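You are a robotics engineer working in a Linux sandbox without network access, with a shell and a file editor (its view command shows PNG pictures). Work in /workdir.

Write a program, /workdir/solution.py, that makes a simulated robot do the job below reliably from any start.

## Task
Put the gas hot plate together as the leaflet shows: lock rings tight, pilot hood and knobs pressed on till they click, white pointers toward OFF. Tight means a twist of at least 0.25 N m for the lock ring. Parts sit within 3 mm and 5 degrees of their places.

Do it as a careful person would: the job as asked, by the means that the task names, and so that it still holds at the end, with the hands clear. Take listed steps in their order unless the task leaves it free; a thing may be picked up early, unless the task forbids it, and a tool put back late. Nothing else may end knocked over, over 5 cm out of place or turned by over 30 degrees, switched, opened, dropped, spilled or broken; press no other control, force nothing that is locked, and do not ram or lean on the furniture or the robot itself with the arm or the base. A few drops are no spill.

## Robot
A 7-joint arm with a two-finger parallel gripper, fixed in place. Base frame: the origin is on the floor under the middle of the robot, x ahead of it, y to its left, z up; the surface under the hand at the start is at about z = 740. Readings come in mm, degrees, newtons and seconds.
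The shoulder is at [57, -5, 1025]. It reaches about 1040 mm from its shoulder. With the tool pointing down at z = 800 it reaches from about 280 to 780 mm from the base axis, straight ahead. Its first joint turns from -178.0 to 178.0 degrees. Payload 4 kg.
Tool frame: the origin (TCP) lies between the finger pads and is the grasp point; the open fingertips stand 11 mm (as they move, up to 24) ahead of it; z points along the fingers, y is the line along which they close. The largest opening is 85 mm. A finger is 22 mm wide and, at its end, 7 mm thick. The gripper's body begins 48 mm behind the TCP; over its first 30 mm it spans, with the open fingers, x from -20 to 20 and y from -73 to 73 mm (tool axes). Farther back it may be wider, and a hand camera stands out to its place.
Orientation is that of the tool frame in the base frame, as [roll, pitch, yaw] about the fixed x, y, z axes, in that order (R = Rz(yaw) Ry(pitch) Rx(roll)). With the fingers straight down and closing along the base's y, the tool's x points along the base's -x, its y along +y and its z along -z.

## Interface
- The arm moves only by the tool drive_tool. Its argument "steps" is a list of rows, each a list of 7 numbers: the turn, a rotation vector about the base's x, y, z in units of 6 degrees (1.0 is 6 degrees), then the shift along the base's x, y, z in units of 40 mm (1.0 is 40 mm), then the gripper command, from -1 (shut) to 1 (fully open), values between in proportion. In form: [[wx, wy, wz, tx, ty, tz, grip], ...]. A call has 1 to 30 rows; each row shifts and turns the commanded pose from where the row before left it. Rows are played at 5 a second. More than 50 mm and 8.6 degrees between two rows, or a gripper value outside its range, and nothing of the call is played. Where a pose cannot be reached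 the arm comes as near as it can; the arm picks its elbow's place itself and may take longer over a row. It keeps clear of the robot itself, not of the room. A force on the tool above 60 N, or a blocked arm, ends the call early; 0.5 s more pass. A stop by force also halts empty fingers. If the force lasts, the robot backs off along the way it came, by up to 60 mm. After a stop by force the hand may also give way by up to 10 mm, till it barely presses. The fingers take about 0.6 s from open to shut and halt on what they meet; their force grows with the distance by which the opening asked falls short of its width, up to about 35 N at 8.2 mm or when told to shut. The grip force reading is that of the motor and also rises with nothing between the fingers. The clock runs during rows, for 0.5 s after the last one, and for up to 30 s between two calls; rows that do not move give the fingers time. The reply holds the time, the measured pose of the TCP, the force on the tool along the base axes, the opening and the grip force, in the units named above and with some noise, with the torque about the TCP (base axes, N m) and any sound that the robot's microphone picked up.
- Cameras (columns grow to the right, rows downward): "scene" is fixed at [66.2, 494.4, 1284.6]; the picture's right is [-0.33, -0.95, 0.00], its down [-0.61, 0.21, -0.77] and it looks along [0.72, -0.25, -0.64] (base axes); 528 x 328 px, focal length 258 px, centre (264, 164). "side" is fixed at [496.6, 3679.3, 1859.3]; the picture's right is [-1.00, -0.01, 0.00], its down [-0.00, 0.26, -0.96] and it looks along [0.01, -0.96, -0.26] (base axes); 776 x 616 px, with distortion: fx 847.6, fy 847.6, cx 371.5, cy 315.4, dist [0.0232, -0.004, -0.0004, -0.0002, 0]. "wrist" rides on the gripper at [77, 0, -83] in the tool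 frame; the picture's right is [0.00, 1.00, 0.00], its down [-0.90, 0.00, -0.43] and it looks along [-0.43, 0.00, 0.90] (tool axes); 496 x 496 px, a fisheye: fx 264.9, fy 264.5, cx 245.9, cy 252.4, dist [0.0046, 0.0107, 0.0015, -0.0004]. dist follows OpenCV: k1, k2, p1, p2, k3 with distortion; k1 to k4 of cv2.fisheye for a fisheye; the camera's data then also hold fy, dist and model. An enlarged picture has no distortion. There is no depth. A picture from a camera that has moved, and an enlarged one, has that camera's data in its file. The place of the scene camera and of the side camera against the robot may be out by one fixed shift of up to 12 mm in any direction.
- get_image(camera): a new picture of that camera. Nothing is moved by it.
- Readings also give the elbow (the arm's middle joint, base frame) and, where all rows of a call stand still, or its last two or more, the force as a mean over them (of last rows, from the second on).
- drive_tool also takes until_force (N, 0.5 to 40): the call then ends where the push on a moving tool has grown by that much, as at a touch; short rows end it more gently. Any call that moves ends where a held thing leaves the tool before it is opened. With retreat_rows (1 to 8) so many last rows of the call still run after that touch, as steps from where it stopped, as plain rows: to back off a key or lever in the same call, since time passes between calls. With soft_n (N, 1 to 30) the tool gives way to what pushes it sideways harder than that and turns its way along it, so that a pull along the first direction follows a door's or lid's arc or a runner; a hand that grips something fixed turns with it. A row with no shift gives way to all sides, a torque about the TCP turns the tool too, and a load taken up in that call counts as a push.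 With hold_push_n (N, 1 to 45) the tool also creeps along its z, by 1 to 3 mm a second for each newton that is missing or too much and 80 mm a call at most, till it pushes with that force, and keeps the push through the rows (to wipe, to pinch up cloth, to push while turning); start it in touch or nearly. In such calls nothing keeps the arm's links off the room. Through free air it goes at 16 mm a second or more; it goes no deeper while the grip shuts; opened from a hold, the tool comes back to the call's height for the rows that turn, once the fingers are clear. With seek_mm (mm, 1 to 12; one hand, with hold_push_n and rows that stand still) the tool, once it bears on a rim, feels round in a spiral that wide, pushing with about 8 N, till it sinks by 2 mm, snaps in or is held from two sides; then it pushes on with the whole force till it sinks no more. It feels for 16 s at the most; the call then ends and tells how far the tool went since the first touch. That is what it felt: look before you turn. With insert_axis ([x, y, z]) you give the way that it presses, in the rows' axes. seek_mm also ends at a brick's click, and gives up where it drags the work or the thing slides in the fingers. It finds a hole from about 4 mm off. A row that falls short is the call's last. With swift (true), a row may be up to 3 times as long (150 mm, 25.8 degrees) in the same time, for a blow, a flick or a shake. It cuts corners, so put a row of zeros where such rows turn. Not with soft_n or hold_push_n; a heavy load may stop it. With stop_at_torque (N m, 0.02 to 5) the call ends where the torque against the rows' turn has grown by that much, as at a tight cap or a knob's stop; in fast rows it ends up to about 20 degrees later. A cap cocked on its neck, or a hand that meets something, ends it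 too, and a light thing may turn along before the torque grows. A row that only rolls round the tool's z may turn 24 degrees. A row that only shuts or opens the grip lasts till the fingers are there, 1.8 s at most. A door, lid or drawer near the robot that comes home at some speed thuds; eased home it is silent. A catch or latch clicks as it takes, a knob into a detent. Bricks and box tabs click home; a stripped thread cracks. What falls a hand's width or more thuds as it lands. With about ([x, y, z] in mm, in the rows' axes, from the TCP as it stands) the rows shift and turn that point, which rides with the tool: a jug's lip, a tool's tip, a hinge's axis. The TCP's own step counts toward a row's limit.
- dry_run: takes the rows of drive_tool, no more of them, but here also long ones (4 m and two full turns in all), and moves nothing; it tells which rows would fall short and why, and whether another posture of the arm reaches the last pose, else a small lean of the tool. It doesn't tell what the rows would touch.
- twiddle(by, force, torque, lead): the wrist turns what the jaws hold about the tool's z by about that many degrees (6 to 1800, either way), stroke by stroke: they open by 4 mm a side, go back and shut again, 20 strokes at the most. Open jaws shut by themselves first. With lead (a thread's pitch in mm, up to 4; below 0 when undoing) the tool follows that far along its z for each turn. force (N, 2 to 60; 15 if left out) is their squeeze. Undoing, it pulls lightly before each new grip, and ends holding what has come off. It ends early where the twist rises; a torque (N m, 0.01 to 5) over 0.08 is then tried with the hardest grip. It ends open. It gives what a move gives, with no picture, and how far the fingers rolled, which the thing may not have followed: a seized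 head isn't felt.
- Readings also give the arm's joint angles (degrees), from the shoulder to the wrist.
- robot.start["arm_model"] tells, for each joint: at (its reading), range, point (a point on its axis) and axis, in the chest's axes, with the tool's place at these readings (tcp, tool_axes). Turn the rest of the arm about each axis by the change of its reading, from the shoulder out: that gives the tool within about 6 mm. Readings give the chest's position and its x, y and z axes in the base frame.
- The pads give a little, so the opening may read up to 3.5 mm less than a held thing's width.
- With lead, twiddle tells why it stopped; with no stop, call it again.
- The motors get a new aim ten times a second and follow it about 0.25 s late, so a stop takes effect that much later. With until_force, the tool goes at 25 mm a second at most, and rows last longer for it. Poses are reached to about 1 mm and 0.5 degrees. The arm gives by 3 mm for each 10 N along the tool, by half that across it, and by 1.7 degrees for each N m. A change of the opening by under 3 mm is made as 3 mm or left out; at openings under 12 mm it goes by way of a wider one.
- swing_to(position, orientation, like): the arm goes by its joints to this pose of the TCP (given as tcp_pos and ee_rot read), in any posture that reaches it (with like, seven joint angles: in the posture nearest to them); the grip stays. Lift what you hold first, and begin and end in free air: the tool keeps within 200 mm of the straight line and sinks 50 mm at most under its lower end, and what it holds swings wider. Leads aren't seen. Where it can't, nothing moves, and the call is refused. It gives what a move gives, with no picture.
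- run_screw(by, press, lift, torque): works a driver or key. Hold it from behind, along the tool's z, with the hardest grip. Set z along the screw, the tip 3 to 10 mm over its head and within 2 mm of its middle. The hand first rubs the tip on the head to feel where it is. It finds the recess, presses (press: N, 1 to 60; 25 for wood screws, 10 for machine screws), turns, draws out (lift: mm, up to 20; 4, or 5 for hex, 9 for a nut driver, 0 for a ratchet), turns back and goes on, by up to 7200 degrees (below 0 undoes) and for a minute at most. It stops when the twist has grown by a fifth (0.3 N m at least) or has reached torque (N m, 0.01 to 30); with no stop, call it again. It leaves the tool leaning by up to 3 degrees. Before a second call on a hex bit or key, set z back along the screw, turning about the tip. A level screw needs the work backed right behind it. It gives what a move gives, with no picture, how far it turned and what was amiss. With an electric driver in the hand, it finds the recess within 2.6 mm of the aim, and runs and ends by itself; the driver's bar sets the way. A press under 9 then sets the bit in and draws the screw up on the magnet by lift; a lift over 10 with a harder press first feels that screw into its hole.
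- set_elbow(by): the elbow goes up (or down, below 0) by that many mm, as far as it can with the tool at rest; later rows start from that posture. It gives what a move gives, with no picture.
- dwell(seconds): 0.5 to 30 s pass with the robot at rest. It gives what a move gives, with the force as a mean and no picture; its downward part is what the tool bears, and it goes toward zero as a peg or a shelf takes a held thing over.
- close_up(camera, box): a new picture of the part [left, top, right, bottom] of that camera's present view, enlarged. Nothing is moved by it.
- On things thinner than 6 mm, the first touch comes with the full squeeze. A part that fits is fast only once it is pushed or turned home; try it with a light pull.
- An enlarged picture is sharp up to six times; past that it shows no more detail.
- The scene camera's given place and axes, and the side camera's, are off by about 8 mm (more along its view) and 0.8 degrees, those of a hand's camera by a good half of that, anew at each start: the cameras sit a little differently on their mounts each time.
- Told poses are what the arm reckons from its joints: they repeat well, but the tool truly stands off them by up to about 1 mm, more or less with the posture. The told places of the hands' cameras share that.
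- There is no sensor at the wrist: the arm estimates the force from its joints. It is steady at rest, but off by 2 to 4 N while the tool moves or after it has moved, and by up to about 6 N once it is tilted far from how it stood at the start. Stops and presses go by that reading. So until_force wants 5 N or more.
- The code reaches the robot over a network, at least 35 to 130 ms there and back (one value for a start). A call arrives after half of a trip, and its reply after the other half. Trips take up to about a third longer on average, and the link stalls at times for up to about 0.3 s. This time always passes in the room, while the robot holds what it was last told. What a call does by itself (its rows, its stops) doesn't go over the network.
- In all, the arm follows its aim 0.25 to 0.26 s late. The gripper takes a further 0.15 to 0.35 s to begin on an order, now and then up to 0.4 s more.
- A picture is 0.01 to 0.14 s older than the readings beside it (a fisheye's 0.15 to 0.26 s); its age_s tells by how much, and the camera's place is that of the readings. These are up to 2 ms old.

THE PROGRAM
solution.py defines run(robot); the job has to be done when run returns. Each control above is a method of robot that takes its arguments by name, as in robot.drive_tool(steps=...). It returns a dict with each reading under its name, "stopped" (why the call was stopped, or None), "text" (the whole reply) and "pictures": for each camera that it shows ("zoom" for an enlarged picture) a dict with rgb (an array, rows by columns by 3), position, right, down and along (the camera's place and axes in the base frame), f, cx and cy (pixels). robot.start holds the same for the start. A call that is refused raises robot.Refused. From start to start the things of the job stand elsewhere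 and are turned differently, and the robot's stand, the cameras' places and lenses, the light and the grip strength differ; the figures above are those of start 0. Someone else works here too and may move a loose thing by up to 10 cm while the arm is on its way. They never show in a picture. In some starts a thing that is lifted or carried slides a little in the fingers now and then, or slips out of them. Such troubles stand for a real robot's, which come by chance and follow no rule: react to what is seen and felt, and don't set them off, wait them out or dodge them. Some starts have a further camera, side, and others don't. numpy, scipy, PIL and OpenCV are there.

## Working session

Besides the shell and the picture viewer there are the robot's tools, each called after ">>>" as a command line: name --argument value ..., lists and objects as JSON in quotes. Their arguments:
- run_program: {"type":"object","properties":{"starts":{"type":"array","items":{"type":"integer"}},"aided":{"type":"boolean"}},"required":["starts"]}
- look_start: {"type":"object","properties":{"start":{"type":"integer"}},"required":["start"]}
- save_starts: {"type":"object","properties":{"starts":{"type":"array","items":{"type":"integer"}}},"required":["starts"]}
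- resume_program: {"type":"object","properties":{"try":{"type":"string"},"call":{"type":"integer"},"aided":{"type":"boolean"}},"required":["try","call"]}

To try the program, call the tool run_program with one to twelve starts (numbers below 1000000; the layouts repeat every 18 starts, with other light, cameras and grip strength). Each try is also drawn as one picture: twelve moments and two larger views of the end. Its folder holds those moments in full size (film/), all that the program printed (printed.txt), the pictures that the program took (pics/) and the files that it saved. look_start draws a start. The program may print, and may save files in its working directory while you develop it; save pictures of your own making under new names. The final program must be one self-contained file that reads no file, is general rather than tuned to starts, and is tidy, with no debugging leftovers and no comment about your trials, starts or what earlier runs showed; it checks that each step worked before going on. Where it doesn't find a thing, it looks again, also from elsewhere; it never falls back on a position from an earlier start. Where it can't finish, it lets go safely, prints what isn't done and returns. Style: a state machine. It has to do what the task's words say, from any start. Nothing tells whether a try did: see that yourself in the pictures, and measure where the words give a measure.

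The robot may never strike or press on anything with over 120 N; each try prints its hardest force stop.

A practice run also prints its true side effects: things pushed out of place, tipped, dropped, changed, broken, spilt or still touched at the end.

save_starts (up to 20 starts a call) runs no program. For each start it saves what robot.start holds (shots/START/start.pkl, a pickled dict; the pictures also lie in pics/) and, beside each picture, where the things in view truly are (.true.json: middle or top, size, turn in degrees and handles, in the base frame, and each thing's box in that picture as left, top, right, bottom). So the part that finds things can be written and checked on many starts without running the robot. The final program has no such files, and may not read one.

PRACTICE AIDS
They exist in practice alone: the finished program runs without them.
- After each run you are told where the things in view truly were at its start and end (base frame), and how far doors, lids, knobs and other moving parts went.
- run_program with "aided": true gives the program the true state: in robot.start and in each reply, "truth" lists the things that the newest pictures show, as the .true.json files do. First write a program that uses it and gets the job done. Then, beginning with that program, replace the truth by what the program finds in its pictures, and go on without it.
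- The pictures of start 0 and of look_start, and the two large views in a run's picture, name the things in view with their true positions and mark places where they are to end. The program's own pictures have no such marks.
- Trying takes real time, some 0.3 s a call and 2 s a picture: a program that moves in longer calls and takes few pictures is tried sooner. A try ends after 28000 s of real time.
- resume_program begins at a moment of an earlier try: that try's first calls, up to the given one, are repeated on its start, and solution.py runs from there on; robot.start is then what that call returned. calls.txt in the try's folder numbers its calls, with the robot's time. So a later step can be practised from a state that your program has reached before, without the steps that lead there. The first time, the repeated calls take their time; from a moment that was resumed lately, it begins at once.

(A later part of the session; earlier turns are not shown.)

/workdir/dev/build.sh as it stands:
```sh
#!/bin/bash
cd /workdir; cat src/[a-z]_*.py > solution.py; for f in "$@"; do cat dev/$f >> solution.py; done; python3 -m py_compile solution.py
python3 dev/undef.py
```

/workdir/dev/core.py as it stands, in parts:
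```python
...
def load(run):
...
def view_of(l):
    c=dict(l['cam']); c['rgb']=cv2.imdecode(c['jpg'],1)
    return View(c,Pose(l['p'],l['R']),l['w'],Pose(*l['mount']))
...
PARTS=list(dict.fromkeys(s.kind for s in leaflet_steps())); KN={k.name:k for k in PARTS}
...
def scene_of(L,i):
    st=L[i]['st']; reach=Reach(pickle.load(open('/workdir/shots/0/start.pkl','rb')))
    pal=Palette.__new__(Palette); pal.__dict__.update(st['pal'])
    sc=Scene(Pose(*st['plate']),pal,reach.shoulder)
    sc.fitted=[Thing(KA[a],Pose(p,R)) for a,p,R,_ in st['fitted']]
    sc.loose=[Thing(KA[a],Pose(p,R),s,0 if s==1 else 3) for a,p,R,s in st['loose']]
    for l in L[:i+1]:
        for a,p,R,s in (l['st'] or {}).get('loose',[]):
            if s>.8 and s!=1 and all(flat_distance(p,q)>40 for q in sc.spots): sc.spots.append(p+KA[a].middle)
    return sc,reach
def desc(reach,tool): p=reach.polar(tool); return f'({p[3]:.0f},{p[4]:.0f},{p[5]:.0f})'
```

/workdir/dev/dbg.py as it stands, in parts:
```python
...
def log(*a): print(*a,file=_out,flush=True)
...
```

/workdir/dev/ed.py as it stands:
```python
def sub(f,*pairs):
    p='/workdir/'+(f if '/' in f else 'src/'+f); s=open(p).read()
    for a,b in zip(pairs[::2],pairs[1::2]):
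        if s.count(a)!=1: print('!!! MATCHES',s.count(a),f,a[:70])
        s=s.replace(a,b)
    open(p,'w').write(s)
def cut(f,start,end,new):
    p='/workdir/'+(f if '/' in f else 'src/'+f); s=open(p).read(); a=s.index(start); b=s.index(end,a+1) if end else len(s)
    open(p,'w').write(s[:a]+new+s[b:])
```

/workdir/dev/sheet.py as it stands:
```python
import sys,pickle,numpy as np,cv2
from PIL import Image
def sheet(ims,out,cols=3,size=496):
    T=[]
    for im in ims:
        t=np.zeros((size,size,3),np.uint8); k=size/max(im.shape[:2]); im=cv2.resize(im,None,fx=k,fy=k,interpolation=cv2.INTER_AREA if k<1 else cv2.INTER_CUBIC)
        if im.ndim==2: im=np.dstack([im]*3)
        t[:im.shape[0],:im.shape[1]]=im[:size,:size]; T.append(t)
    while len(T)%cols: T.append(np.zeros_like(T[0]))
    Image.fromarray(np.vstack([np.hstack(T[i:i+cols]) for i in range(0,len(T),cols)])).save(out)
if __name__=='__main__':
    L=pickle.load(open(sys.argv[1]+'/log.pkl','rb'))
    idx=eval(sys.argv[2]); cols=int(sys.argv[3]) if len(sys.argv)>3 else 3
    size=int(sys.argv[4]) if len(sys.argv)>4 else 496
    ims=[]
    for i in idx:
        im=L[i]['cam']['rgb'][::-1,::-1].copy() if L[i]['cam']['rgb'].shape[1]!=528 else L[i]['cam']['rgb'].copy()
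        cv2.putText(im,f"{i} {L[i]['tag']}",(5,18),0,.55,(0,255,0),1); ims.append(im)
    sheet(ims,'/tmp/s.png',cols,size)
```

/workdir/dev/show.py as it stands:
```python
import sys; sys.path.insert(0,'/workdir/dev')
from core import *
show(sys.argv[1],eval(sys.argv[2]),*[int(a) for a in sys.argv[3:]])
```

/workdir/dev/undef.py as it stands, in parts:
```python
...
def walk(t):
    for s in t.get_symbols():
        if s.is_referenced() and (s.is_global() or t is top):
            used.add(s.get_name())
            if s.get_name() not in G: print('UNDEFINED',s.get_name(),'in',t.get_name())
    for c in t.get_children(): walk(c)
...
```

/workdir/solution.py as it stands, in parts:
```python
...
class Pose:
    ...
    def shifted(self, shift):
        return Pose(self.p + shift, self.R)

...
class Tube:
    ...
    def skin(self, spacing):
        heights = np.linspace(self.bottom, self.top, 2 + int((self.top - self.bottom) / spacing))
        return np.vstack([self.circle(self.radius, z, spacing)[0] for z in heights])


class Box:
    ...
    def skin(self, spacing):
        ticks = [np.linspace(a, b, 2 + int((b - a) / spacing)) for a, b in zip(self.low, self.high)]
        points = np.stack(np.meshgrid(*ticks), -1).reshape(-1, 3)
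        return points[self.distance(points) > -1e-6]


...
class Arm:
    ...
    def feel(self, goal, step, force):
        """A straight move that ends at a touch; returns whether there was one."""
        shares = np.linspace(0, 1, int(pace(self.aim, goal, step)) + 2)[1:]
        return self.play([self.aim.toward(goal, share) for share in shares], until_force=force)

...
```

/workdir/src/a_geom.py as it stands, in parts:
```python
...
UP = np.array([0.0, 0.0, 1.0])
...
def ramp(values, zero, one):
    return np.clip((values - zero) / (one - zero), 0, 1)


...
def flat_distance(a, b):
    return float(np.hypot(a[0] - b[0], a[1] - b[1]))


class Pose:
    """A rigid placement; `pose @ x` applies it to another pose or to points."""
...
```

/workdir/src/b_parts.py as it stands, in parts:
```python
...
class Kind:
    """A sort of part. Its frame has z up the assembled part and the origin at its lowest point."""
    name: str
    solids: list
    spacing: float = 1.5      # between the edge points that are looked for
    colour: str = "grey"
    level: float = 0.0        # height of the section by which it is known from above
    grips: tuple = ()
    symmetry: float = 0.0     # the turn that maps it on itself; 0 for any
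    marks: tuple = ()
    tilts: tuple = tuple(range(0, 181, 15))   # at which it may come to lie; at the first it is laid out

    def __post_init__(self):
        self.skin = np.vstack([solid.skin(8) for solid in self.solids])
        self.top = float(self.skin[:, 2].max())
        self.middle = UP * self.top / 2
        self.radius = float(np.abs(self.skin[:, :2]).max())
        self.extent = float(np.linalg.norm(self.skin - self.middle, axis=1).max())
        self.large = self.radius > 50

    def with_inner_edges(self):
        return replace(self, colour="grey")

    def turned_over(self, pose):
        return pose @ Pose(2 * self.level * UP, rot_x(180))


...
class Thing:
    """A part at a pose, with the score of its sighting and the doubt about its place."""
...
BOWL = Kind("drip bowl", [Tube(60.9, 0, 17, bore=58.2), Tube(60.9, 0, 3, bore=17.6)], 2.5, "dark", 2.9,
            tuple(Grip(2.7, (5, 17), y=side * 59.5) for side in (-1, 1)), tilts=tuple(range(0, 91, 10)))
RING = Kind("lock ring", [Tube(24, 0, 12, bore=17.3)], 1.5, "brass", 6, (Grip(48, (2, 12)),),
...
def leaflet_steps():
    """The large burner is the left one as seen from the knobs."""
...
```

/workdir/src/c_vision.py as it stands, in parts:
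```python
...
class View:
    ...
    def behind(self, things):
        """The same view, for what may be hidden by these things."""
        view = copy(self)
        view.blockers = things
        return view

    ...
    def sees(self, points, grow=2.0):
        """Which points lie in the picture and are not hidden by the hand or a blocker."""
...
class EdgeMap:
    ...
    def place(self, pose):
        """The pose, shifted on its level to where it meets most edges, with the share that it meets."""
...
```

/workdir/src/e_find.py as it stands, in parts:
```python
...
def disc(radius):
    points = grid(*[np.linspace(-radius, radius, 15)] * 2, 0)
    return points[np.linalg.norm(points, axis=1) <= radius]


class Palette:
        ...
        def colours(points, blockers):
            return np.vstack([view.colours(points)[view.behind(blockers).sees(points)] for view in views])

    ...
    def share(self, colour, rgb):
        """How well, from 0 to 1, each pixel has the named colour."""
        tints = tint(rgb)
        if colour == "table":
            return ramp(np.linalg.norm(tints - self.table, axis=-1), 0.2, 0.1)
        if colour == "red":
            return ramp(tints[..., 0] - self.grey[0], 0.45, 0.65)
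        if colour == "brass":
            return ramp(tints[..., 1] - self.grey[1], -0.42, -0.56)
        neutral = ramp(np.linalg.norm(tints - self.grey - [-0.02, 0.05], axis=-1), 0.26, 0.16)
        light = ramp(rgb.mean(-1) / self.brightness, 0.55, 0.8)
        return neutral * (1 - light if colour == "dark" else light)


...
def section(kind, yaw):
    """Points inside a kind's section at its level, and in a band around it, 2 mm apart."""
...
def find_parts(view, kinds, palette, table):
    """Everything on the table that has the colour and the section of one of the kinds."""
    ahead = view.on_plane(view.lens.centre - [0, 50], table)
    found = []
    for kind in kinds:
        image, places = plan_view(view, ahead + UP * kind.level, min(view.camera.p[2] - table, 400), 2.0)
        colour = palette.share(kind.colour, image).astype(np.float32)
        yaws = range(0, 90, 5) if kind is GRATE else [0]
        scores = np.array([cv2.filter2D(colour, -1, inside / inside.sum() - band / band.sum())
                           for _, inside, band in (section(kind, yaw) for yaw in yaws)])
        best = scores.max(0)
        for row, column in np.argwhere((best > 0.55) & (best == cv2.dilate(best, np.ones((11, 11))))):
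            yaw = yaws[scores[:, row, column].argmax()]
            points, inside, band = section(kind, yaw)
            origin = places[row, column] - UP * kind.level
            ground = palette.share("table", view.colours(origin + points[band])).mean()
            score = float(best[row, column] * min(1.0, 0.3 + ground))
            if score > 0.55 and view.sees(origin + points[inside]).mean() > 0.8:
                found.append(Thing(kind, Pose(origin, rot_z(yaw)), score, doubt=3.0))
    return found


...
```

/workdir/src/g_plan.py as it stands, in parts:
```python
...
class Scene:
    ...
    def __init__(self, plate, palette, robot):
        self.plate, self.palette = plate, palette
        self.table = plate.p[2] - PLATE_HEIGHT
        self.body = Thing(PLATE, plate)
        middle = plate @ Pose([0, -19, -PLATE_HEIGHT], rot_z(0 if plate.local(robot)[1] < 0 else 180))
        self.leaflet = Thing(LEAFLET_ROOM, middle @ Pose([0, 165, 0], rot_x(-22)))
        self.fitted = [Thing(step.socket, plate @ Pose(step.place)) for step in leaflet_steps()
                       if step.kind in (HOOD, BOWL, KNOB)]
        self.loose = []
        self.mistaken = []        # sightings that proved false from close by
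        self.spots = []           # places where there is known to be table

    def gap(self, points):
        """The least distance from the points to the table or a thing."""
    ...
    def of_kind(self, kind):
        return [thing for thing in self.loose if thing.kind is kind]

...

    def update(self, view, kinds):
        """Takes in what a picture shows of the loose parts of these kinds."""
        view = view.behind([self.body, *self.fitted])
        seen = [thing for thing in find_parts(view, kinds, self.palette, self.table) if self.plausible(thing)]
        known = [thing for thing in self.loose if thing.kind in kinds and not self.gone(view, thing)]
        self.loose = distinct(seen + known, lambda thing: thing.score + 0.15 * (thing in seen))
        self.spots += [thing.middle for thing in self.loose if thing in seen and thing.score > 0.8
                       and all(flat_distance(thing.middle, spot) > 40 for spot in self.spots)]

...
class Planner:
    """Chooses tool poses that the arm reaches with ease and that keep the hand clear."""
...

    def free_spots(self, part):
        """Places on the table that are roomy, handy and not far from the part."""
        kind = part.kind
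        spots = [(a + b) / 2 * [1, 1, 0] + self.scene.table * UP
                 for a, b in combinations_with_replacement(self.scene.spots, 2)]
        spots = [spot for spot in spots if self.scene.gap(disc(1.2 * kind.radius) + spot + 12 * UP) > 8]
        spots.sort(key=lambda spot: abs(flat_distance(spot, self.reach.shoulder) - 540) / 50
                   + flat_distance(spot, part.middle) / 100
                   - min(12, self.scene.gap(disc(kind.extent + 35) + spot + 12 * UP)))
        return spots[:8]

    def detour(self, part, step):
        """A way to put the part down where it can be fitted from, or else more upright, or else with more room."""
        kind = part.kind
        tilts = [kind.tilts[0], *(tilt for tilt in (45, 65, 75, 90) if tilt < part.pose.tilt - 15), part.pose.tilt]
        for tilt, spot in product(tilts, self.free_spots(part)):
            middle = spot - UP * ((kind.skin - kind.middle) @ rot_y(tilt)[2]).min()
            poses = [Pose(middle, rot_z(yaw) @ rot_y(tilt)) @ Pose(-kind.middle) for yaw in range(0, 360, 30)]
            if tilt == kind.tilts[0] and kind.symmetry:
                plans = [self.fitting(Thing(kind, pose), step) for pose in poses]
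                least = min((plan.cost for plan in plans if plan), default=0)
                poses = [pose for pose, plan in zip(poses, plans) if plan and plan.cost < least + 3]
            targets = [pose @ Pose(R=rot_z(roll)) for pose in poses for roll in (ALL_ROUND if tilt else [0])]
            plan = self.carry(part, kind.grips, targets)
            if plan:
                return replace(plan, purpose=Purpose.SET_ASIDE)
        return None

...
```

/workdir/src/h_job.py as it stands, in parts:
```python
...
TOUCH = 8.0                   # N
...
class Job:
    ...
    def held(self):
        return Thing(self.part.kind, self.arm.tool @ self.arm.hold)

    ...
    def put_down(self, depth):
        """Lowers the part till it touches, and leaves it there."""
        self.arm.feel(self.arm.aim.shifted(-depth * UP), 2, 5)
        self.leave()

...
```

```bash
cd /workdir/dev && python3 dsumm.py 024 200 | grep -v "FIT0:[0-9]* -> CHECK" | cut -c1-260; sed -n 8,48p ../runs/024_start86/out.txt | cut -c1-200
```

```text
== 024_start73 ['FINISH  #1048 t=2012.7']
   RING [p101 s0.88 t0/180 f740 e0] FIT0:0 !wrong_way_up_for_its_thread [p108 s0.85 t1/180 f740 e0] A65:31 !no_clear_way_was_found !no_clear_way_was_found [p114 s0.97 t0/180 f740 e1] A65:30 [p120 s0.78 t -> CHECK lock ring
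== 024_start77 ['FINISH  #1053 t=2153.4']
   NATURAL [p222 s0.67 t131/131 f731 e1] A65:16 [p228 s0.64 t130/131 f731 e0] A45:17 [p234 s0.76 t0/0 f740 e1] FIT0:1 ->    DROPPED gas knob at [547.1 
== 024_start80 ['FINISH  #964 t=2226.5']
   KNOB [p230 s0.61 t90/90 f803 e1] !s_where_hand_cannot_take_it [p233 s0.65 t90/90 f803 e0] !s_where_hand_cannot_take_it [p236 s0.60 t90/90 f803 e0] !s_where_hand_cannot_take_it [p239 s0.62 t90/90 f803  -> GIVEUP gas knob
== 024_start86 ['FINISH  #1201 t=2376.3']
   HOOD [p50 s0.46 t2/12 f749 e2] FIT0:1 !ot_hood_is_not_where_it_was [p55 s0.45 t1/13 f748 e2] FIT0:1 !ot_hood_is_not_where_it_was [p59 s0.47 t3/13 f748 e2] FIT0:1 !ot_hood_is_not_where_it_was [p63 s0.4 -> GIVEUP pilot hood
   RING [p135 s0.87 t1/0 f810 e1] FIT0:0 !fingers_met_something -> CHECK lock ring
   pic 18 examine s0.85 d [ 0.2 -1.  -1.9] turn [ 54.5  71.9 -11.4] tilt 90.0 err [ 0.3 -0.2  0.3] true yaw 136.0 tilt 90 foot 740.0
   plan SET_ASIDE90  6.5 w18 (-20,-4,-78) (2,-20,6)
PICK pilot hood #60 t=99.2
   pic 19 hood s0.71 d [-0.3 -0.2  0. ] turn [-0.1  0.1  0. ] tilt 90.0 err [ 0.  -0.4  0.4] true yaw 136.0 tilt 90 foot 740.0
   pic 20 hood s0.82 d [0.  0.1 0.1] turn [ 0.2 -0.2  0.1] tilt 90.0 err [ 0.1 -0.3  0.4] true yaw 136.0 tilt 90 foot 740.0
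   pic 21 hold s0.80 d [ 0.1 -0.6  2.1] turn [ 0.  -0.6  0.2] tilt 89.7 err [ 0.1 -0.3  1.5] true yaw -135.0 tilt 90 foot 785.0
SET_ASIDE pilot hood #72 t=118.7
   feel True left [ 0.45  0.32 12.69] F [0.5, -0.5, -0.3] above seat 8.7
LOCATE pilot hood #77 t=128.2
   pic 23 examine s0.68 d [-0.5 -1.1 -8.7] turn [-32.7 -18.3  -1.1] tilt 90.2 err [-0.8  0.2  0.3] true yaw -66.0 tilt 88 foot 737.0
   plan SET_ASIDE90  2.6 w22 (3,0,-85) (0,-5,0)
PICK pilot hood #82 t=132.3
   pic 24 hood s0.76 d [ 0.1 -0.3  0. ] turn [-0.2 -0.1  1.1] tilt 90.2 err [-0.6 -0.1  0.3] true yaw -66.0 tilt 88 foot 737.0
   pic 25 hood s0.80 d [-0.1  0.1  0. ] turn [0.5 0.3 0.4] tilt 90.2 err [-0.7  0.1  0.3] true yaw -66.0 tilt 88 foot 737.0
   pic 26 hold s0.81 d [-0.1 -0.1  0.4] turn [ 0.8 -0.4 -0.1] tilt 89.5 err [0.1 0.  0. ] true yaw -64.0 tilt 89 foot 782.0
SET_ASIDE pilot hood #94 t=153.1
   feel True left [ 0.56  0.76 20.78] F [0.7, 0.2, 1.5] above seat 16.8
LOCATE pilot hood #99 t=162.4
   pic 28 examine s0.45 d [ -0.6   8.2 -16.8] turn [  38.    32.8 -151.5] tilt 90.0 err [ 6.2 -2.1 -4.7] true yaw 109.0 tilt 180 foot 743.0
   pic 30 TUMBLED s0.82 d [ 1.  -0.4  2.9] turn [  0.3   0.4 -41.5] tilt 179.5 err [0.3 0.4 0.1] true yaw 109.0 tilt 180 foot 743.0
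   plan SET_ASIDE90  22.7 w18 (-55,34,-122) (-18,17,47)
PICK pilot hood #108 t=172.8
   pic 31 hood s0.72 d [-0.4  0.1  0. ] turn [-0. -0.  1.] tilt 179.5 err [-0.1  0.5  0.2] true yaw 109.0 tilt 180 foot 743.0
   pic 32 hood s0.87 d [-0.3  0.   0. ] turn [-0.  -0.  -0.1] tilt 179.5 err [-0.4  0.5  0.2] true yaw 109.0 tilt 180 foot 743.0
   pic 33 hold s0.99 d [-0.1 -0.3  0.8] turn [-0.2 -0.5 -0. ] tilt 179.9 err [-0.8  0.6  0.3] true yaw 109.0 tilt 180 foot 788.0
SET_ASIDE pilot hood #119 t=198.5
   feel True left [ 0.94  0.71 20.99] F [0.4, 1.0, 1.7] above seat 17.0
LOCATE pilot hood #125 t=211.0
   pic 35 examine s0.45 d [  1.2  10.7 -17.3] turn [-71.  129.6  22.4] tilt 90.2 err [ 5.4 -2.8 -5.1] true yaw 144.0 tilt 0 foot 743.0
   pic 37 TUMBLED s0.80 d [ 0.5 -0.7  2.5] turn [ -0.2   0.5 -36.3] tilt 0.5 err [ 0.3  0.1 -0.2] true yaw 144.0 tilt 0 foot 743.0
   plan FIT0  0.9 w18 (0,0,-7) (-0,0,6)
PICK pilot hood #134 t=222.8
   pic 38 hood s0.80 d [-0.4 -0.1  0. ] turn [ 0.  -0.   0.5] tilt 0.5 err [-0.2  0.  -0.1] true yaw 144.0 tilt 0 foot 743.0
   feel True left [ 0.63  0.68 11.65] F [0.3, 1.3, 0.6] 
   feel True left [ 0.43  0.18 11.55] F [-0.3, 0.9, 0.4] 
   TROUBLE the fingers met something | #141 drive_tool 9 {'until_force': 8.0} 240.5 [451.4, 238.2, 780.2] [-179.6, 0.5, 24.2] F [-0.3, 0.9, 0.4] T [-0.07, 0.14, -0.09] w 33.5 0.1 stopped in row 7: the
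RECOVER pilot hood #141 t=240.5
LOCATE pilot hood #144 t=244.5
   pic 40 examine s0.46 d [ 5.9 -2.4 -4.6] turn [49.4 74.6 -1. ] tilt 89.9 err [ 5.8 -2.3 -4.8] true yaw 144.0 tilt 0 foot 743.0
   pic 42 TUMBLED s0.77 d [0.8 0.1 2.9] turn [-0.1 -0.6 -5.8] tilt 0.6 err [0.4 0.  0.2] true yaw 144.0 tilt 0 foot 743.0
   plan FIT0  0.9 w18 (-0,-0,23) (0,0,6)
```

```bash
cd /workdir/dev && sed -n 1,8p ../runs/024_start86/out.txt | cut -c1-330; cat > /tmp/q.py <<'E'
exec(open('/workdir/dev/core.py').read())
L=load('024_start86')
for i in 16,17,18,21,22,27,34:
    l=L[i]; st=l['st']
    print(i,l['tag'],[(a[-4:],np.round(p[:2]).astype(int).tolist(),round(s,2)) for a,p,R,s in st['loose'] if 'bowl' in a or 'hood' in a],'target',st['target'] and np.round(st['target'][0]),[(t['name'][-4:],t['centre']) for t in l['truth'] if 'bowl' in t['name']])
E
python3 /tmp/q.py; python3 show.py 024_start86 "[17,22,23,27,28,34]" 6 270
```

```text
FIND_PLATE pilot hood #0 t=0.0
CALIBRATE pilot hood #3 t=8.7
   feel True left [ 0.12  0.68 13.49] F [0.0, 0.4, 0.8] 
   plate [629.04 -52.14 810.25] yaw -89.5 tilt 0.0 mount [-2.46  1.65  1.46] [0.18 0.15 0.14]
SURVEY pilot hood #22 t=42.4
   loose [('ring', 0.99), ('head', 0.99), ('ring', 0.98), ('head', 0.96), ('cap', 0.94), ('knob', 0.93), ('cap', 0.93), ('knob', 0.91), ('hood', 0.82), ('grate', 0.78), ('grate', 0.73), ('bowl', 0.7)]
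LOCATE pilot hood #56 t=91.5
   pic 18 examine s0.85 d [ 0.2 -1.  -1.9] turn [ 54.5  71.9 -11.4] tilt 90.0 err [ 0.3 -0.2  0.3] true yaw 136.0 tilt 90 foot 740.0Traceback (most recent call last):
  File "/tmp/q.py", line 1, in <module>
    exec(open('/workdir/dev/core.py').read())
    ~~~~^^^^^^^^^^^^^^^^^^^^^^^^^^^^^^^^^^^^^
  File "<string>", line 4, in <module>
ModuleNotFoundError: No module named 'sheet'
```

View /tmp/s.png

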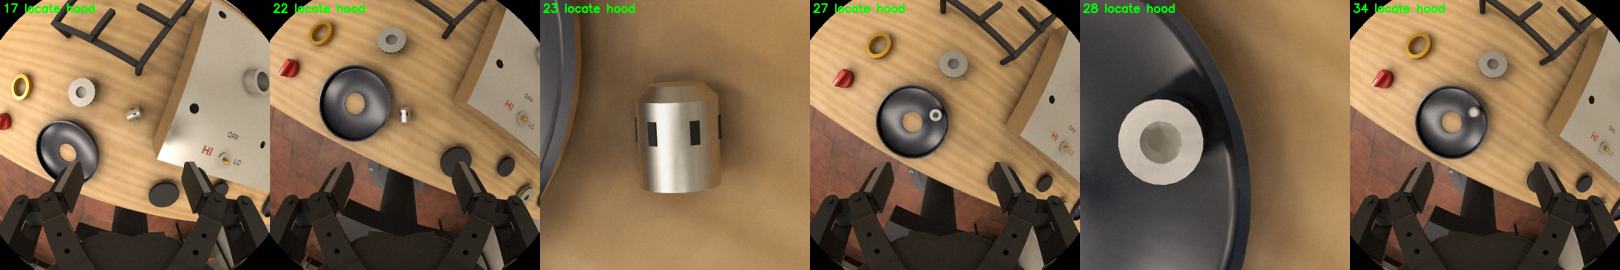

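```bash
cd /workdir/dev && cat > tbowl.py <<'E'
import sys; sys.path.insert(0,'/workdir/dev')
from core import *
from multiprocessing import Pool
cv2.setNumThreads(1)
def score(view,pal,table,place,mode):
    points,inside,band=section(BOWL,0); best=0
    for dx,dy in product((-4,-2,0,2,4),repeat=2):
        o=np.array([place[0]+dx,place[1]+dy,table])
        def col(m):
            rgb=view.colours(o+points[m])
            if mode==0: return pal.share('dark',rgb)
            if mode==1: return pal.share('dark',rgb)+pal.share('grey',rgb)
            if mode==2: return 1-pal.share('table',rgb)
        g=pal.share('table',view.colours(o+points[band])).mean()
        best=max(best,(col(inside).mean()-col(band).mean())*min(1,.3+g))
    return best
def one(d):
    L=load(d); out={}
    for i,l in enumerate(L):
        if not l['tag'].startswith('survey hood') or not l['truth']: continue
        sc,_=scene_of(L[:i+1],i); v=view_of(l).behind([sc.body,*sc.fitted])
        for t in l['truth']:
            if t['name']=='drip bowl':
                points,inside,_=section(BOWL,0)
                if v.sees(np.array([*t['centre'][:2],sc.table])+points[inside]).mean()>.8:
                    out.setdefault(tuple(np.round(np.array(t['centre'][:2])/10)),[]).append([score(v,sc.palette,sc.table,t['centre'],m) for m in range(3)])
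    return [(d[-11:],k,np.max(v,0)) for k,v in out.items()]
if __name__=='__main__':
    R=sum(Pool(2).map(one,[d[:-8] for d in sorted(glob.glob('/workdir/runs/0[12][0-9]_*/log.pkl'))],1),[])
    R.sort(key=lambda r:r[2][0])
    for r in R[:10]: print(r[0],r[2])
    print(len(R),np.percentile([r[2] for r in R],[0,10,50],axis=0))
E
time python3 tbowl.py 2>&1 | tail -20
```

```text
/012_start1 [0.5  0.73 0.83]
024_start86 [0.52 0.85 0.94]
018_start19 [0.53 0.73 0.82]
015_start19 [0.53 0.74 0.83]
024_start73 [0.54 0.74 0.82]
019_start19 [0.54 0.74 0.83]
024_start80 [0.64 0.77 0.91]
022_start67 [0.65 0.8  0.96]
018_start27 [0.67 0.88 0.96]
017_start27 [0.68 0.88 0.96]
64 [[0.5  0.73 0.82]
 [0.64 0.78 0.92]
 [0.82 0.9  0.97]]
real	0m15.940s
user	0m27.148s
sys	0m3.162s
```

```bash
cd /workdir/dev && python3 - <<'E'
from ed import *
sub('b_parts.py','''    tilts: tuple = tuple(range(0, 181, 15))   # at which it may come to lie; at the first it is laid out
''','''    tilts: tuple = tuple(range(0, 181, 15))   # at which it may come to lie; at the first it is laid out
    glossy: bool = False      # whether much of it may show light though it is dark
''','''tilts=tuple(range(0, 91, 10)))''','''tilts=tuple(range(0, 91, 10)),
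            glossy=True)''')
sub('e_find.py','''        return neutral * (1 - light if colour == "dark" else light)''','''        return neutral * {"dark": 1 - light, "grey": light, "neutral": 1}[colour]''',
'''        colour = palette.share(kind.colour, image).astype(np.float32)''','''        colour = palette.share("neutral" if kind.glossy else kind.colour, image).astype(np.float32)''')
E
cat > tsurvey.py <<'E'
import sys; sys.path.insert(0,'/workdir/dev')
from core import *
from multiprocessing import Pool
cv2.setNumThreads(1)
NEED=Counter(s.kind for s in leaflet_steps())
def one(d):
    L=load(d); idx=[i for i,l in enumerate(L) if l['tag']=='survey hood']
    if not idx or 'pal' not in L[idx[0]]['st']: return None
    sc,_=scene_of(L,idx[0]); sc.loose=[]; sc.spots=[]; n=0
    for i in idx:
        sc.update(view_of(L[i]),PARTS); n+=1
        if not NEED-Counter(t.kind for t in sc.loose if t.score>.68): break
    have=Counter(t.kind for t in sc.loose)
    return d[-11:],n,len(idx),[k.name for k in (NEED-have)],[(t.kind.name,round(t.score,2)) for k in (have-NEED) for t in sc.of_kind(k)],{k.name:min([t.score for t in sorted(sc.of_kind(k),key=lambda t:-t.score)[:NEED[k]]],default=0) for k in PARTS}
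if __name__=='__main__':
    R=[r for r in Pool(2).map(one,[d[:-8] for d in sorted(glob.glob('/workdir/runs/'+sys.argv[1]+'/log.pkl'))],1) if r]
    for r in R:
        if r[3] or r[4]: print(*r[:5])
    print(len(R),'views',[r[1] for r in R])
    for k in PARTS: print(k.name,np.sort([r[5][k.name] for r in R])[:6])
E
time python3 tsurvey.py "0[12][0-9]_*" 2>&1 | tail -30
```

```text
013_start20 10 10 ['gas knob'] []
013_start24 10 10 ['pan grate'] [('pilot hood', 0.93), ('pilot hood', 0.9), ('pilot hood', 0.56)]
015_start20 10 10 ['gas knob'] []
016_start18 11 11 [] [('pilot hood', 0.89), ('pilot hood', 0.56)]
017_start24 11 11 ['pan grate'] [('pilot hood', 0.94), ('pilot hood', 0.9)]
020_start42 11 11 [] [('pilot hood', 0.92), ('pilot hood', 0.67)]
020_start48 9 9 [] [('pilot hood', 0.84), ('pilot hood', 0.6)]
020_start50 6 11 [] [('pilot hood', 0.9), ('pilot hood', 0.56)]
021_start38 11 11 ['gas knob'] []
021_start39 8 8 [] [('small burner cap', 0.95), ('small burner cap', 0.65)]
021_start49 11 11 [] [('large burner head', 0.98), ('large burner head', 0.67)]
024_start77 6 6 [] [('small burner cap', 0.93), ('small burner cap', 0.55)]
50 views [5, 7, 10, 4, 10, 7, 9, 5, 10, 4, 9, 11, 5, 11, 5, 11, 8, 6, 11, 8, 6, 5, 8, 10, 11, 8, 6, 9, 6, 11, 8, 6, 11, 8, 5, 6, 11, 7, 10, 11, 6, 5, 5, 5, 9, 8, 6, 6, 7, 6]
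pilot hood [0.72 0.73 0.75 0.76 0.77 0.77]
drip bowl [0.72 0.72 0.73 0.73 0.74 0.74]
lock ring [0.7  0.77 0.84 0.85 0.85 0.85]
large burner head [0.85 0.85 0.89 0.89 0.9  0.92]
small burner head [0.89 0.9  0.91 0.91 0.91 0.91]
large burner cap [0.79 0.9  0.91 0.91 0.92 0.92]
small burner cap [0.89 0.9  0.91 0.91 0.91 0.91]
pan grate [0.59 0.63 0.64 0.65 0.65 0.66]
gas knob [0.57 0.67 0.68 0.69 0.73 0.73]
real	1m24.138s
user	2m41.648s
sys	0m4.094s
```

```bash
cd /workdir/dev && python3 - <<'E'
from ed import *
sub('g_plan.py','''        self.spots = []           # places where there is known to be table
''','''        self.spots = []           # places where there is known to be table
        self.views = []
''','''    def update(self, view, kinds):
        """Takes in what a picture shows of the loose parts of these kinds."""
        view = view.behind([self.body, *self.fitted])
''','''    def bare(self, points):
        """For each of the points, how surely some picture has shown bare table there."""
        return np.max([view.sees(points) * self.palette.share("table", view.colours(points))
                       for view in self.views], axis=0)

    def update(self, view, kinds):
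        """Takes in what a picture shows of the loose parts of these kinds."""
        view = view.behind([self.body, *self.fitted])
        self.views.append(view.behind([self.body]))
''')
cut('g_plan.py','    def free_spots(self, part):','    def detour(self','''    def free_spots(self, part):
        """Places on the table that are roomy, handy, not far from the part, and were seen to be bare."""
        kind, scene = part.kind, self.scene

        def trouble(spot):
            return (abs(flat_distance(spot, self.reach.shoulder) - 540) / 50 + flat_distance(spot, part.middle) / 100
                    - min(12, scene.gap(disc(kind.extent + 35) + spot + 12 * UP)))

        def clutter(spot):
            points = disc(kind.extent + 25) + spot
            own = np.linalg.norm((points - part.middle)[:, :2], axis=1) < kind.extent + 5
            return 1 - np.maximum(scene.bare(points), own).mean()

        spots = [(a + b) / 2 * [1, 1, 0] + scene.table * UP for a, b in combinations_with_replacement(scene.spots, 2)]
        spots = sorted((spot for spot in spots if scene.gap(disc(1.2 * kind.radius) + spot + 12 * UP) > 8), key=trouble)
        return sorted(spots[:20], key=lambda spot: trouble(spot) + 50 * clutter(spot))[:8]

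''')
sub('dev/core.py','''    return sc,reach''','''    sc.views=[view_of(l).behind([sc.body]) for l in L[:i+1] if l['st'] and l['cam'].get('model')=='fisheye']
    return sc,reach''')
E
cat > tspot.py <<'E'
import sys,time; sys.path.insert(0,'/workdir/dev')
from core import *
for run,i in ('024_start86',19),('024_start86',24),('024_start80',231),('024_start73',108):
    L=load(run); sc,reach=scene_of(L,i); n,p,R,s=L[i]['st']['part']; part=Thing(KN[n],Pose(p,R))
    sc.loose=[t for t in sc.loose if not(t.kind is part.kind and flat_distance(t.middle,part.middle)<30)]
    t0=time.time(); S=Planner(sc,reach).free_spots(part)
    print(run,n,np.round(part.middle),'was',np.round(L[i]['st']['target'][0]),round(time.time()-t0,1),[(np.round(s[:2]).astype(int).tolist(),round(float(sc.bare(disc(part.kind.extent+25)+s).mean()),2)) for s in S])
E
python3 tspot.py; python3 - <<'E'
import sys; sys.path.insert(0,'/workdir/dev')
from core import *
A=load('024_start86'); B=load('024_start80')
sheet([cv2.imdecode(l['cam']['jpg'],1) for l in (A[48],A[49],A[50],B[228],B[229],B[230])],'/tmp/s.png',6,270)
E
```

```text
024_start86 pilot hood [522. 168. 749.] was [426. 177. 749.] 0.2 [([435, 183], 0.87), ([464, 162], 1.0), ([517, 322], 1.0), ([473, 166], 1.0), ([479, 339], 0.97), ([521, 167], 0.98), ([414, 119], 0.99), ([417, -115], 1.0)]
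024_start86 pilot hood [435. 182. 749.] was [460. 214. 749.] 0.2 [([435, 183], 0.9), ([464, 162], 1.0), ([517, 322], 1.0), ([473, 166], 1.0), ([479, 339], 0.97), ([414, 119], 0.99), ([521, 167], 1.0), ([417, -115], 1.0)]Traceback (most recent call last):
  File "/workdir/dev/tspot.py", line 7, in <module>
    print(run,n,np.round(part.middle),'was',np.round(L[i]['st']['target'][0]),round(time.time()-t0,1),[(np.round(s[:2]).astype(int).tolist(),round(float(sc.bare(disc(part.kind.extent+25)+s).mean()),2)) for s in S])
                                                     ~~~~~~~~~~~~~~~~~~~~^^^
TypeError: 'NoneType' object is not subscriptable
```

View /tmp/s.png

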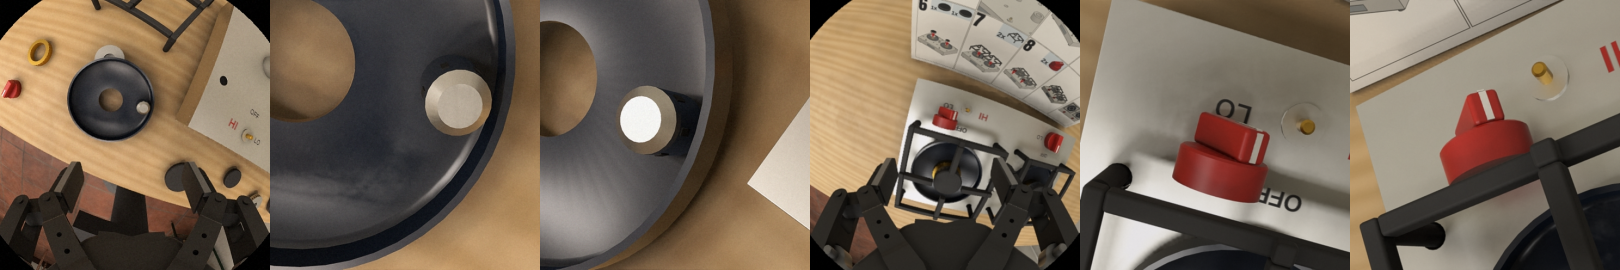

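```bash
cd /workdir/dev && python3 - <<'E'
from ed import *
sub('g_plan.py','''            return 1 - np.maximum(scene.bare(points), own).mean()
''','''            return ramp(np.maximum(scene.bare(points), own).mean(), 0.98, 0.88)
''','trouble(spot) + 50 * clutter(spot))[:8]','trouble(spot) + 20 * clutter(spot))[:8]')
sub('g_plan.py','def trouble(spot):','def effort(spot):','> 8), key=trouble)','> 8), key=effort)','trouble(spot) + 20','effort(spot) + 20')
E
sed -i "s/'was',np.round(L\[i\]\['st'\]\['target'\]\[0\]),//; s/for s in S\])/for s in S[:5]])/" tspot.py; python3 tspot.py; n=$(grep -n "wrong way up" ../runs/024_start73/out.txt | head -1 | cut -d: -f1); sed -n "$((n+4)),+22p" ../runs/024_start73/out.txt | cut -c1-220;  n=$(grep -n "TIGHTEN" ../runs/024_start86/out.txt | head -1 | cut -d: -f1); sed -n "$((n-6)),+26p" ../runs/024_start86/out.txt | cut -c1-250
```

```text
024_start86 pilot hood [522. 168. 749.] 0.2 [([464, 162], 1.0), ([517, 322], 1.0), ([473, 166], 1.0), ([479, 339], 0.97), ([521, 167], 0.98)]
024_start86 pilot hood [435. 182. 749.] 0.2 [([464, 162], 1.0), ([517, 322], 1.0), ([473, 166], 1.0), ([435, 183], 0.9), ([479, 339], 0.97)]
024_start80 gas knob [720. 244. 827.] 1.3 [([469, 352], 1.0), ([493, 360], 1.0), ([450, 355], 1.0), ([461, 326], 1.0), ([488, 380], 1.0)]
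024_start73 lock ring [446. 333. 747.] 0.7 [([423, 317], 1.0), ([399, 300], 1.0), ([446, 332], 1.0), ([447, 334], 1.0), ([409, 146], 1.0)]
LOCATE lock ring #392 t=624.0
   pic 108 TUMBLED s0.85 d [-0.3  0.  -0.4] turn [  -0.4   -0.7 -154.4] tilt 0.6 err [-0.3 -0.1 -0.1] true yaw -28.0 tilt 180 foot 740.0
   plan SET_ASIDE65  31.4 w48 (35,-54,33) (-40,30,54)
PICK lock ring #400 t=632.4
   pic 109 ring s0.90 d [ 0.4 -0.3  0.1] turn [ 0. -0.  0.] tilt 179.4 err [ 0.1 -0.4  0. ] true yaw -28.0 tilt 180 foot 740.0
   pic 110 ring s0.94 d [-0.4  0.1  0.1] turn [ 0. -0.  0.] tilt 179.4 err [-0.3 -0.3  0.1] true yaw -28.0 tilt 180 foot 740.0
   pic 111 hold s0.95 d [ 0.1 -0.3  1.3] turn [ 0.4 -0.4 -0.1] tilt 179.9 err [-0.  -0.4  0.5] true yaw -28.0 tilt 180 foot 785.0
SET_ASIDE lock ring #411 t=664.8
   TROUBLE no clear way was found | #410 dwell   664.8 [438.1, 321.6, 804.6] [-179.8, -64.5, 55.4] F [0.5, 1.7, 0.8] T [-0.36, 0.2, -0.12] w 47.6 31.0
RECOVER lock ring #411 t=664.8
SET_ASIDE lock ring #412 t=666.7
   TROUBLE no clear way was found | #412 drive_tool 5  666.7 [438.5, 321.5, 834.4] [-179.8, -64.4, 55.4] F [0.8, 3.0, 1.5] T [-0.52, 0.25, -0.22] w 47.6 31.0
RECOVER lock ring #412 t=666.7
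   feel True left [ -0.44   0.64 233.96] F [0.3, 2.9, 4.5] above seat 60.0
LOCATE lock ring #416 t=673.4
   pic 114 TUMBLED s0.97 d [ 0.  -0.1  0.1] turn [-0. -0. -0.] tilt 0.0 err [-0.7  0.1  0.4] true yaw -25.0 tilt 180 foot 740.0
   plan SET_ASIDE65  30.2 w48 (-52,-39,-53) (-40,30,54)
PICK lock ring #425 t=684.3
   pic 115 ring s0.93 d [-0.1 -0.2 -0. ] turn [-0. -0.  0.] tilt 180.0 err [-0.7 -0.1  0.4] true yaw -25.0 tilt 180 foot 740.0
   pic 116 ring s0.95 d [-0.1  0.3  0. ] turn [-0. -0. -0.] tilt 180.0 err [-0.8  0.2  0.4] true yaw -25.0 tilt 180 foot 740.0
   pic 117 hold s0.91 d [ 0.1 -0.1  0.2] turn [ 0.  -0.4  0. ] tilt 167.8 err [-0.1 -0.3 -0.5] true yaw -19.0 tilt 168 foot 778.0
SET_ASIDE lock ring #438 t=725.6
   feel True left [ 0.6  -0.1   3.99] F [0.7, 0.2, 3.6] above seat -0.0
   pic 138 hold s0.99 d [ 0.2 -0.2  1.1] turn [-0.5 -0.5 -0. ] tilt 0.1 err [0.2 0.2 1. ] true yaw -93.0 tilt 0 foot 854.0
SEAT lock ring #512 t=857.9
   pic 139 hold s0.96 d [-0. -0. -0.] turn [-0.1  0.1  0. ] tilt 0.0 err [ 0.5 -0.4  0.3] true yaw -112.0 tilt 0 foot 857.0
   pic 139 post s0.80 d [-0.1 -0.3 -0. ] turn [0. 0. 0.] tilt 0.0 
   pic 139 post s0.81 d [-0.1 -0.3 -0. ] turn [0. 0. 0.] tilt 0.0 
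   feel True left [-0.51 -0.07 14.1 ] F [-0.2, 1.0, -0.2] above seat 11.1
TIGHTEN lock ring #522 t=870.9
   feel False left [-0.04  1.41 -0.13] F [0.1, 0.9, 0.3] 
      #529 twiddle [627.0, 39.0, 855.8] F [0.1, 1.4, -1.7] w 0.0 fingers rolled: 190.0 strokes: 2 stopped: the grip shut on nothing
TIGHTEN lock ring #530 t=903.0
   feel True left [0.63 0.28 9.66] F [0.0, 0.3, 1.2] 
   feel False left [1.43 2.58 2.56] F [2.0, 2.7, 3.5] 
      #537 twiddle [628.4, 41.0, 836.8] F [-1.3, 3.4, 0.1] w 85.6 fingers rolled: 720.0 strokes: 5
      #538 twiddle [628.7, 39.3, 848.5] F [-0.2, 0.3, -1.0] w 33.5 fingers rolled: 370.0 strokes: 3 stopped: the grip shut on nothing
TIGHTEN lock ring #539 t=1018.3
   feel True left [ 0.73 -0.52  9.46] F [-0.4, -0.3, -0.5] 
   feel True left [ 0.23 -0.32  9.16] F [0.0, -0.1, -0.8] 
   TROUBLE the fingers met something | #545 drive_tool 8 {'until_force': 8.0} 1025.6 [628.3, 39.2, 845.9] [-179.7, 0.2, 4.2] F [0.0, -0.1, -0.8] T [0.04, 0.19, 0.05] w 64.5 0.0 stopped in row 7: the force on the tool changed by as much as was asked
RECOVER lock ring #545 t=1025.6
CHECK lock ring #548 t=1029.7
   pic 141 ring s0.79 d [0.4 0.1 0.2] turn [ 0.1  0.  -0. ] tilt 0.1 err [ 0.6 -0.4  0.5] true yaw 68.0 tilt 0 foot 813.0
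LOCATE lock ring #552 t=1033.0
   pic 144 TUMBLED s0.98 d [ 0.1 -0.5 -0. ] turn [-0. -0. -0.] tilt 0.0 err [-0.3 -0.1  0.2] true yaw -110.0 tilt 0 foot 740.0
   plan FIT0  0.4 w48 (-0,-0,2) (0,-0,-0)
PICK lock ring #559 t=1043.1
   pic 145 ring s0.94 d [-0.   0.1  0.1] turn [ 0.  0. -0.] tilt 0.0 err [-0.3 -0.   0.3] true yaw -110.0 tilt 0 foot 740.0
   pic 146 ring s0.96 d [-0.1  0.1  0.1] turn [ 0.  0. -0.] tilt 0.0 err [-0.4  0.   0.4] true yaw -110.0 tilt 0 foot 740.0
```

```bash
cd /workdir/dev && python3 - <<'E'
from ed import *
sub('h_job.py','''        """Lowers the part till it touches, and leaves it there."""
        self.arm.feel(self.arm.aim.shifted(-depth * UP), 2, 5)
''','''        """Lowers the part till it touches, and leaves it there; a touch above the table has to be felt twice."""
        goal = self.arm.aim.shifted(-depth * UP)
        if self.arm.feel(goal, 2, 5) and self.held().skin[:, 2].min() > self.scene.table + 6:
            self.arm.feel(goal, 2, TOUCH)
''')
E
./build.sh; awk 'length>120' ../solution.py; cat ../src/d_plate.py; python3 - <<'E'
import ast,re
s=open('/workdir/solution.py').read(); t=ast.parse(s)
names={n.name for n in ast.walk(t) if isinstance(n,(ast.FunctionDef,ast.ClassDef))}|{x.id for n in t.body if isinstance(n,ast.Assign) for tg in n.targets for x in ast.walk(tg) if isinstance(x,ast.Name)}|{a.asname or a.name for n in t.body if isinstance(n,(ast.Import,ast.ImportFrom)) for a in n.names}
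print('once:',[n for n in names if len(re.findall(r'\b'+n+r'\b',s))<2], len(s.split('\n')))
E
grep -n "open(\|pickle\|truth" ../solution.py
```

```text
# ---------------------------------------------------------------- the plate and the camera's mount

def plan_view(view, centre, half, step):
    """The picture as seen from above on the level of `centre`, and each pixel's place."""
    ticks = np.arange(-half, half + step / 2, step)
    points = centre + np.stack([*np.meshgrid(ticks, ticks), np.zeros((len(ticks),) * 2)], -1)
    return view.sample(view.project(points)), points


def dark_spots(view, centre, half, step):
    """Centres of the round dark spots that are as large as the plate's holes."""
    image, points = plan_view(view, centre, half, step)
    grey = image.mean(2)
    size = int(16 / step) | 1
    ground = cv2.morphologyEx(grey, cv2.MORPH_CLOSE, cv2.getStructuringElement(cv2.MORPH_ELLIPSE, (size, size)))
    darkest = cv2.erode(grey, np.ones((size, size), np.uint8))
    mask = (grey < (ground + darkest) / 2) & (darkest < 0.62 * ground) & (ground > 55)
    count, labels, stats, _ = cv2.connectedComponentsWithStats(mask.astype(np.uint8))
    spots = []
    for index in range(1, count):
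        wide, high, area = stats[index, 2] * step, stats[index, 3] * step, stats[index, 4] * step ** 2
        slack = 1.5 + step
        if max(abs(wide - 2 * HOLE_RADIUS), abs(high - 2 * HOLE_RADIUS)) <= slack and area > 0.68 * wide * high:
            spots.append(points[labels == index].mean(0))
    return np.array(spots).reshape(-1, 3)


def find_plate(view, height):
    """The plate's pose from the pattern of its holes, or None."""
    ahead = view.on_plane(view.lens.centre - [0, 60], height)
    spots = dark_spots(view, ahead, 380, 1.0)
    best, best_count = None, 5
    for a, b in combinations(spots, 2):
        for i, j in combinations(range(len(HOLES)), 2):
            span = length(HOLES[j] - HOLES[i])
            if span > 100 and abs(length(b - a) / span - 1) < 0.06:
                turn = rot_z(bearing(b - a) - bearing(HOLES[j] - HOLES[i]))
                pose = Pose((a + b) / 2 - turn @ (HOLES[i] + HOLES[j]) / 2, turn)
                gaps = np.linalg.norm((pose @ HOLES)[:, None] - spots, axis=2).min(1)
                count = np.sum(1 - gaps[gaps < 9] / 72)
                if count > best_count:
                    best, best_count = pose, count
    return best


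def hole_sightings(view, plate, slack):
    """Pairs of a hole (plate frame) and the pixel at which it shows."""
    sightings = []
    for hole in HOLES[view.sees(plate @ HOLES, HOLE_RADIUS)]:
        spots = dark_spots(view, plate @ hole, slack + 10, 0.25)
        if len(spots) == 1 and flat_distance(spots[0], plate @ hole) < slack:
            sightings.append((hole, view.project(spots[0])))
    return sightings


def plate_moved(plate, change):
    return Pose(plate.p + change[:3], rot_z(change[3]) @ plate.R)


def calibrate(views, plate, mount, trust):
    """Refines the camera's mount and the plate's pose; `trust` weighs the height that is given for it."""
    def mount_moved(change):
        return Pose(mount.p + change[:3], rotation(change[3:]) @ mount.R)

    x, sightings, misses = np.zeros(10), [], np.ones(1)
    for slack in (18, 5):
        for view in views:
            view.camera = view.tool @ mount_moved(x[:6])
        sightings = [(view, *seen) for view in views
                     for seen in hole_sightings(view, plate_moved(plate, x[6:]), slack)]
        if len(sightings) < 20:
            raise Trouble("too few of the plate's holes show")

        def residuals(values):
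            new_mount, new_plate = mount_moved(values[:6]), plate_moved(plate, values[6:])
            return np.concatenate([view.lens.project((view.tool @ new_mount).local(new_plate @ hole)) - pixel
                                   for view, hole, pixel in sightings] + [np.full(8, trust * values[8])])

        result = least_squares(residuals, x, loss="soft_l1", f_scale=0.5)
        x, misses = result.x, result.fun
    if np.median(np.abs(misses)) > 0.8:
        raise Trouble("the pictures of the plate do not agree")
    for view in views:
        view.camera = view.tool @ mount_moved(x[:6])
    return mount_moved(x[:6]), plate_moved(plate, x[6:])


def face_plate(views, plate):
    """Of the two poses that fit the holes, the one whose outline the pictures bear out."""
    return max((plate, plate @ Pose(R=rot_z(180))),
               key=lambda pose: fit_shape(views, PLATE_TOP, pose, np.zeros(6), 1.0).support)


once: ['survey', '__post_init__', 'tighten', 'check', 'set_aside', 'recover', 'seek', '__matmul__', 'tow', 'locate', 'press'] 2065
```

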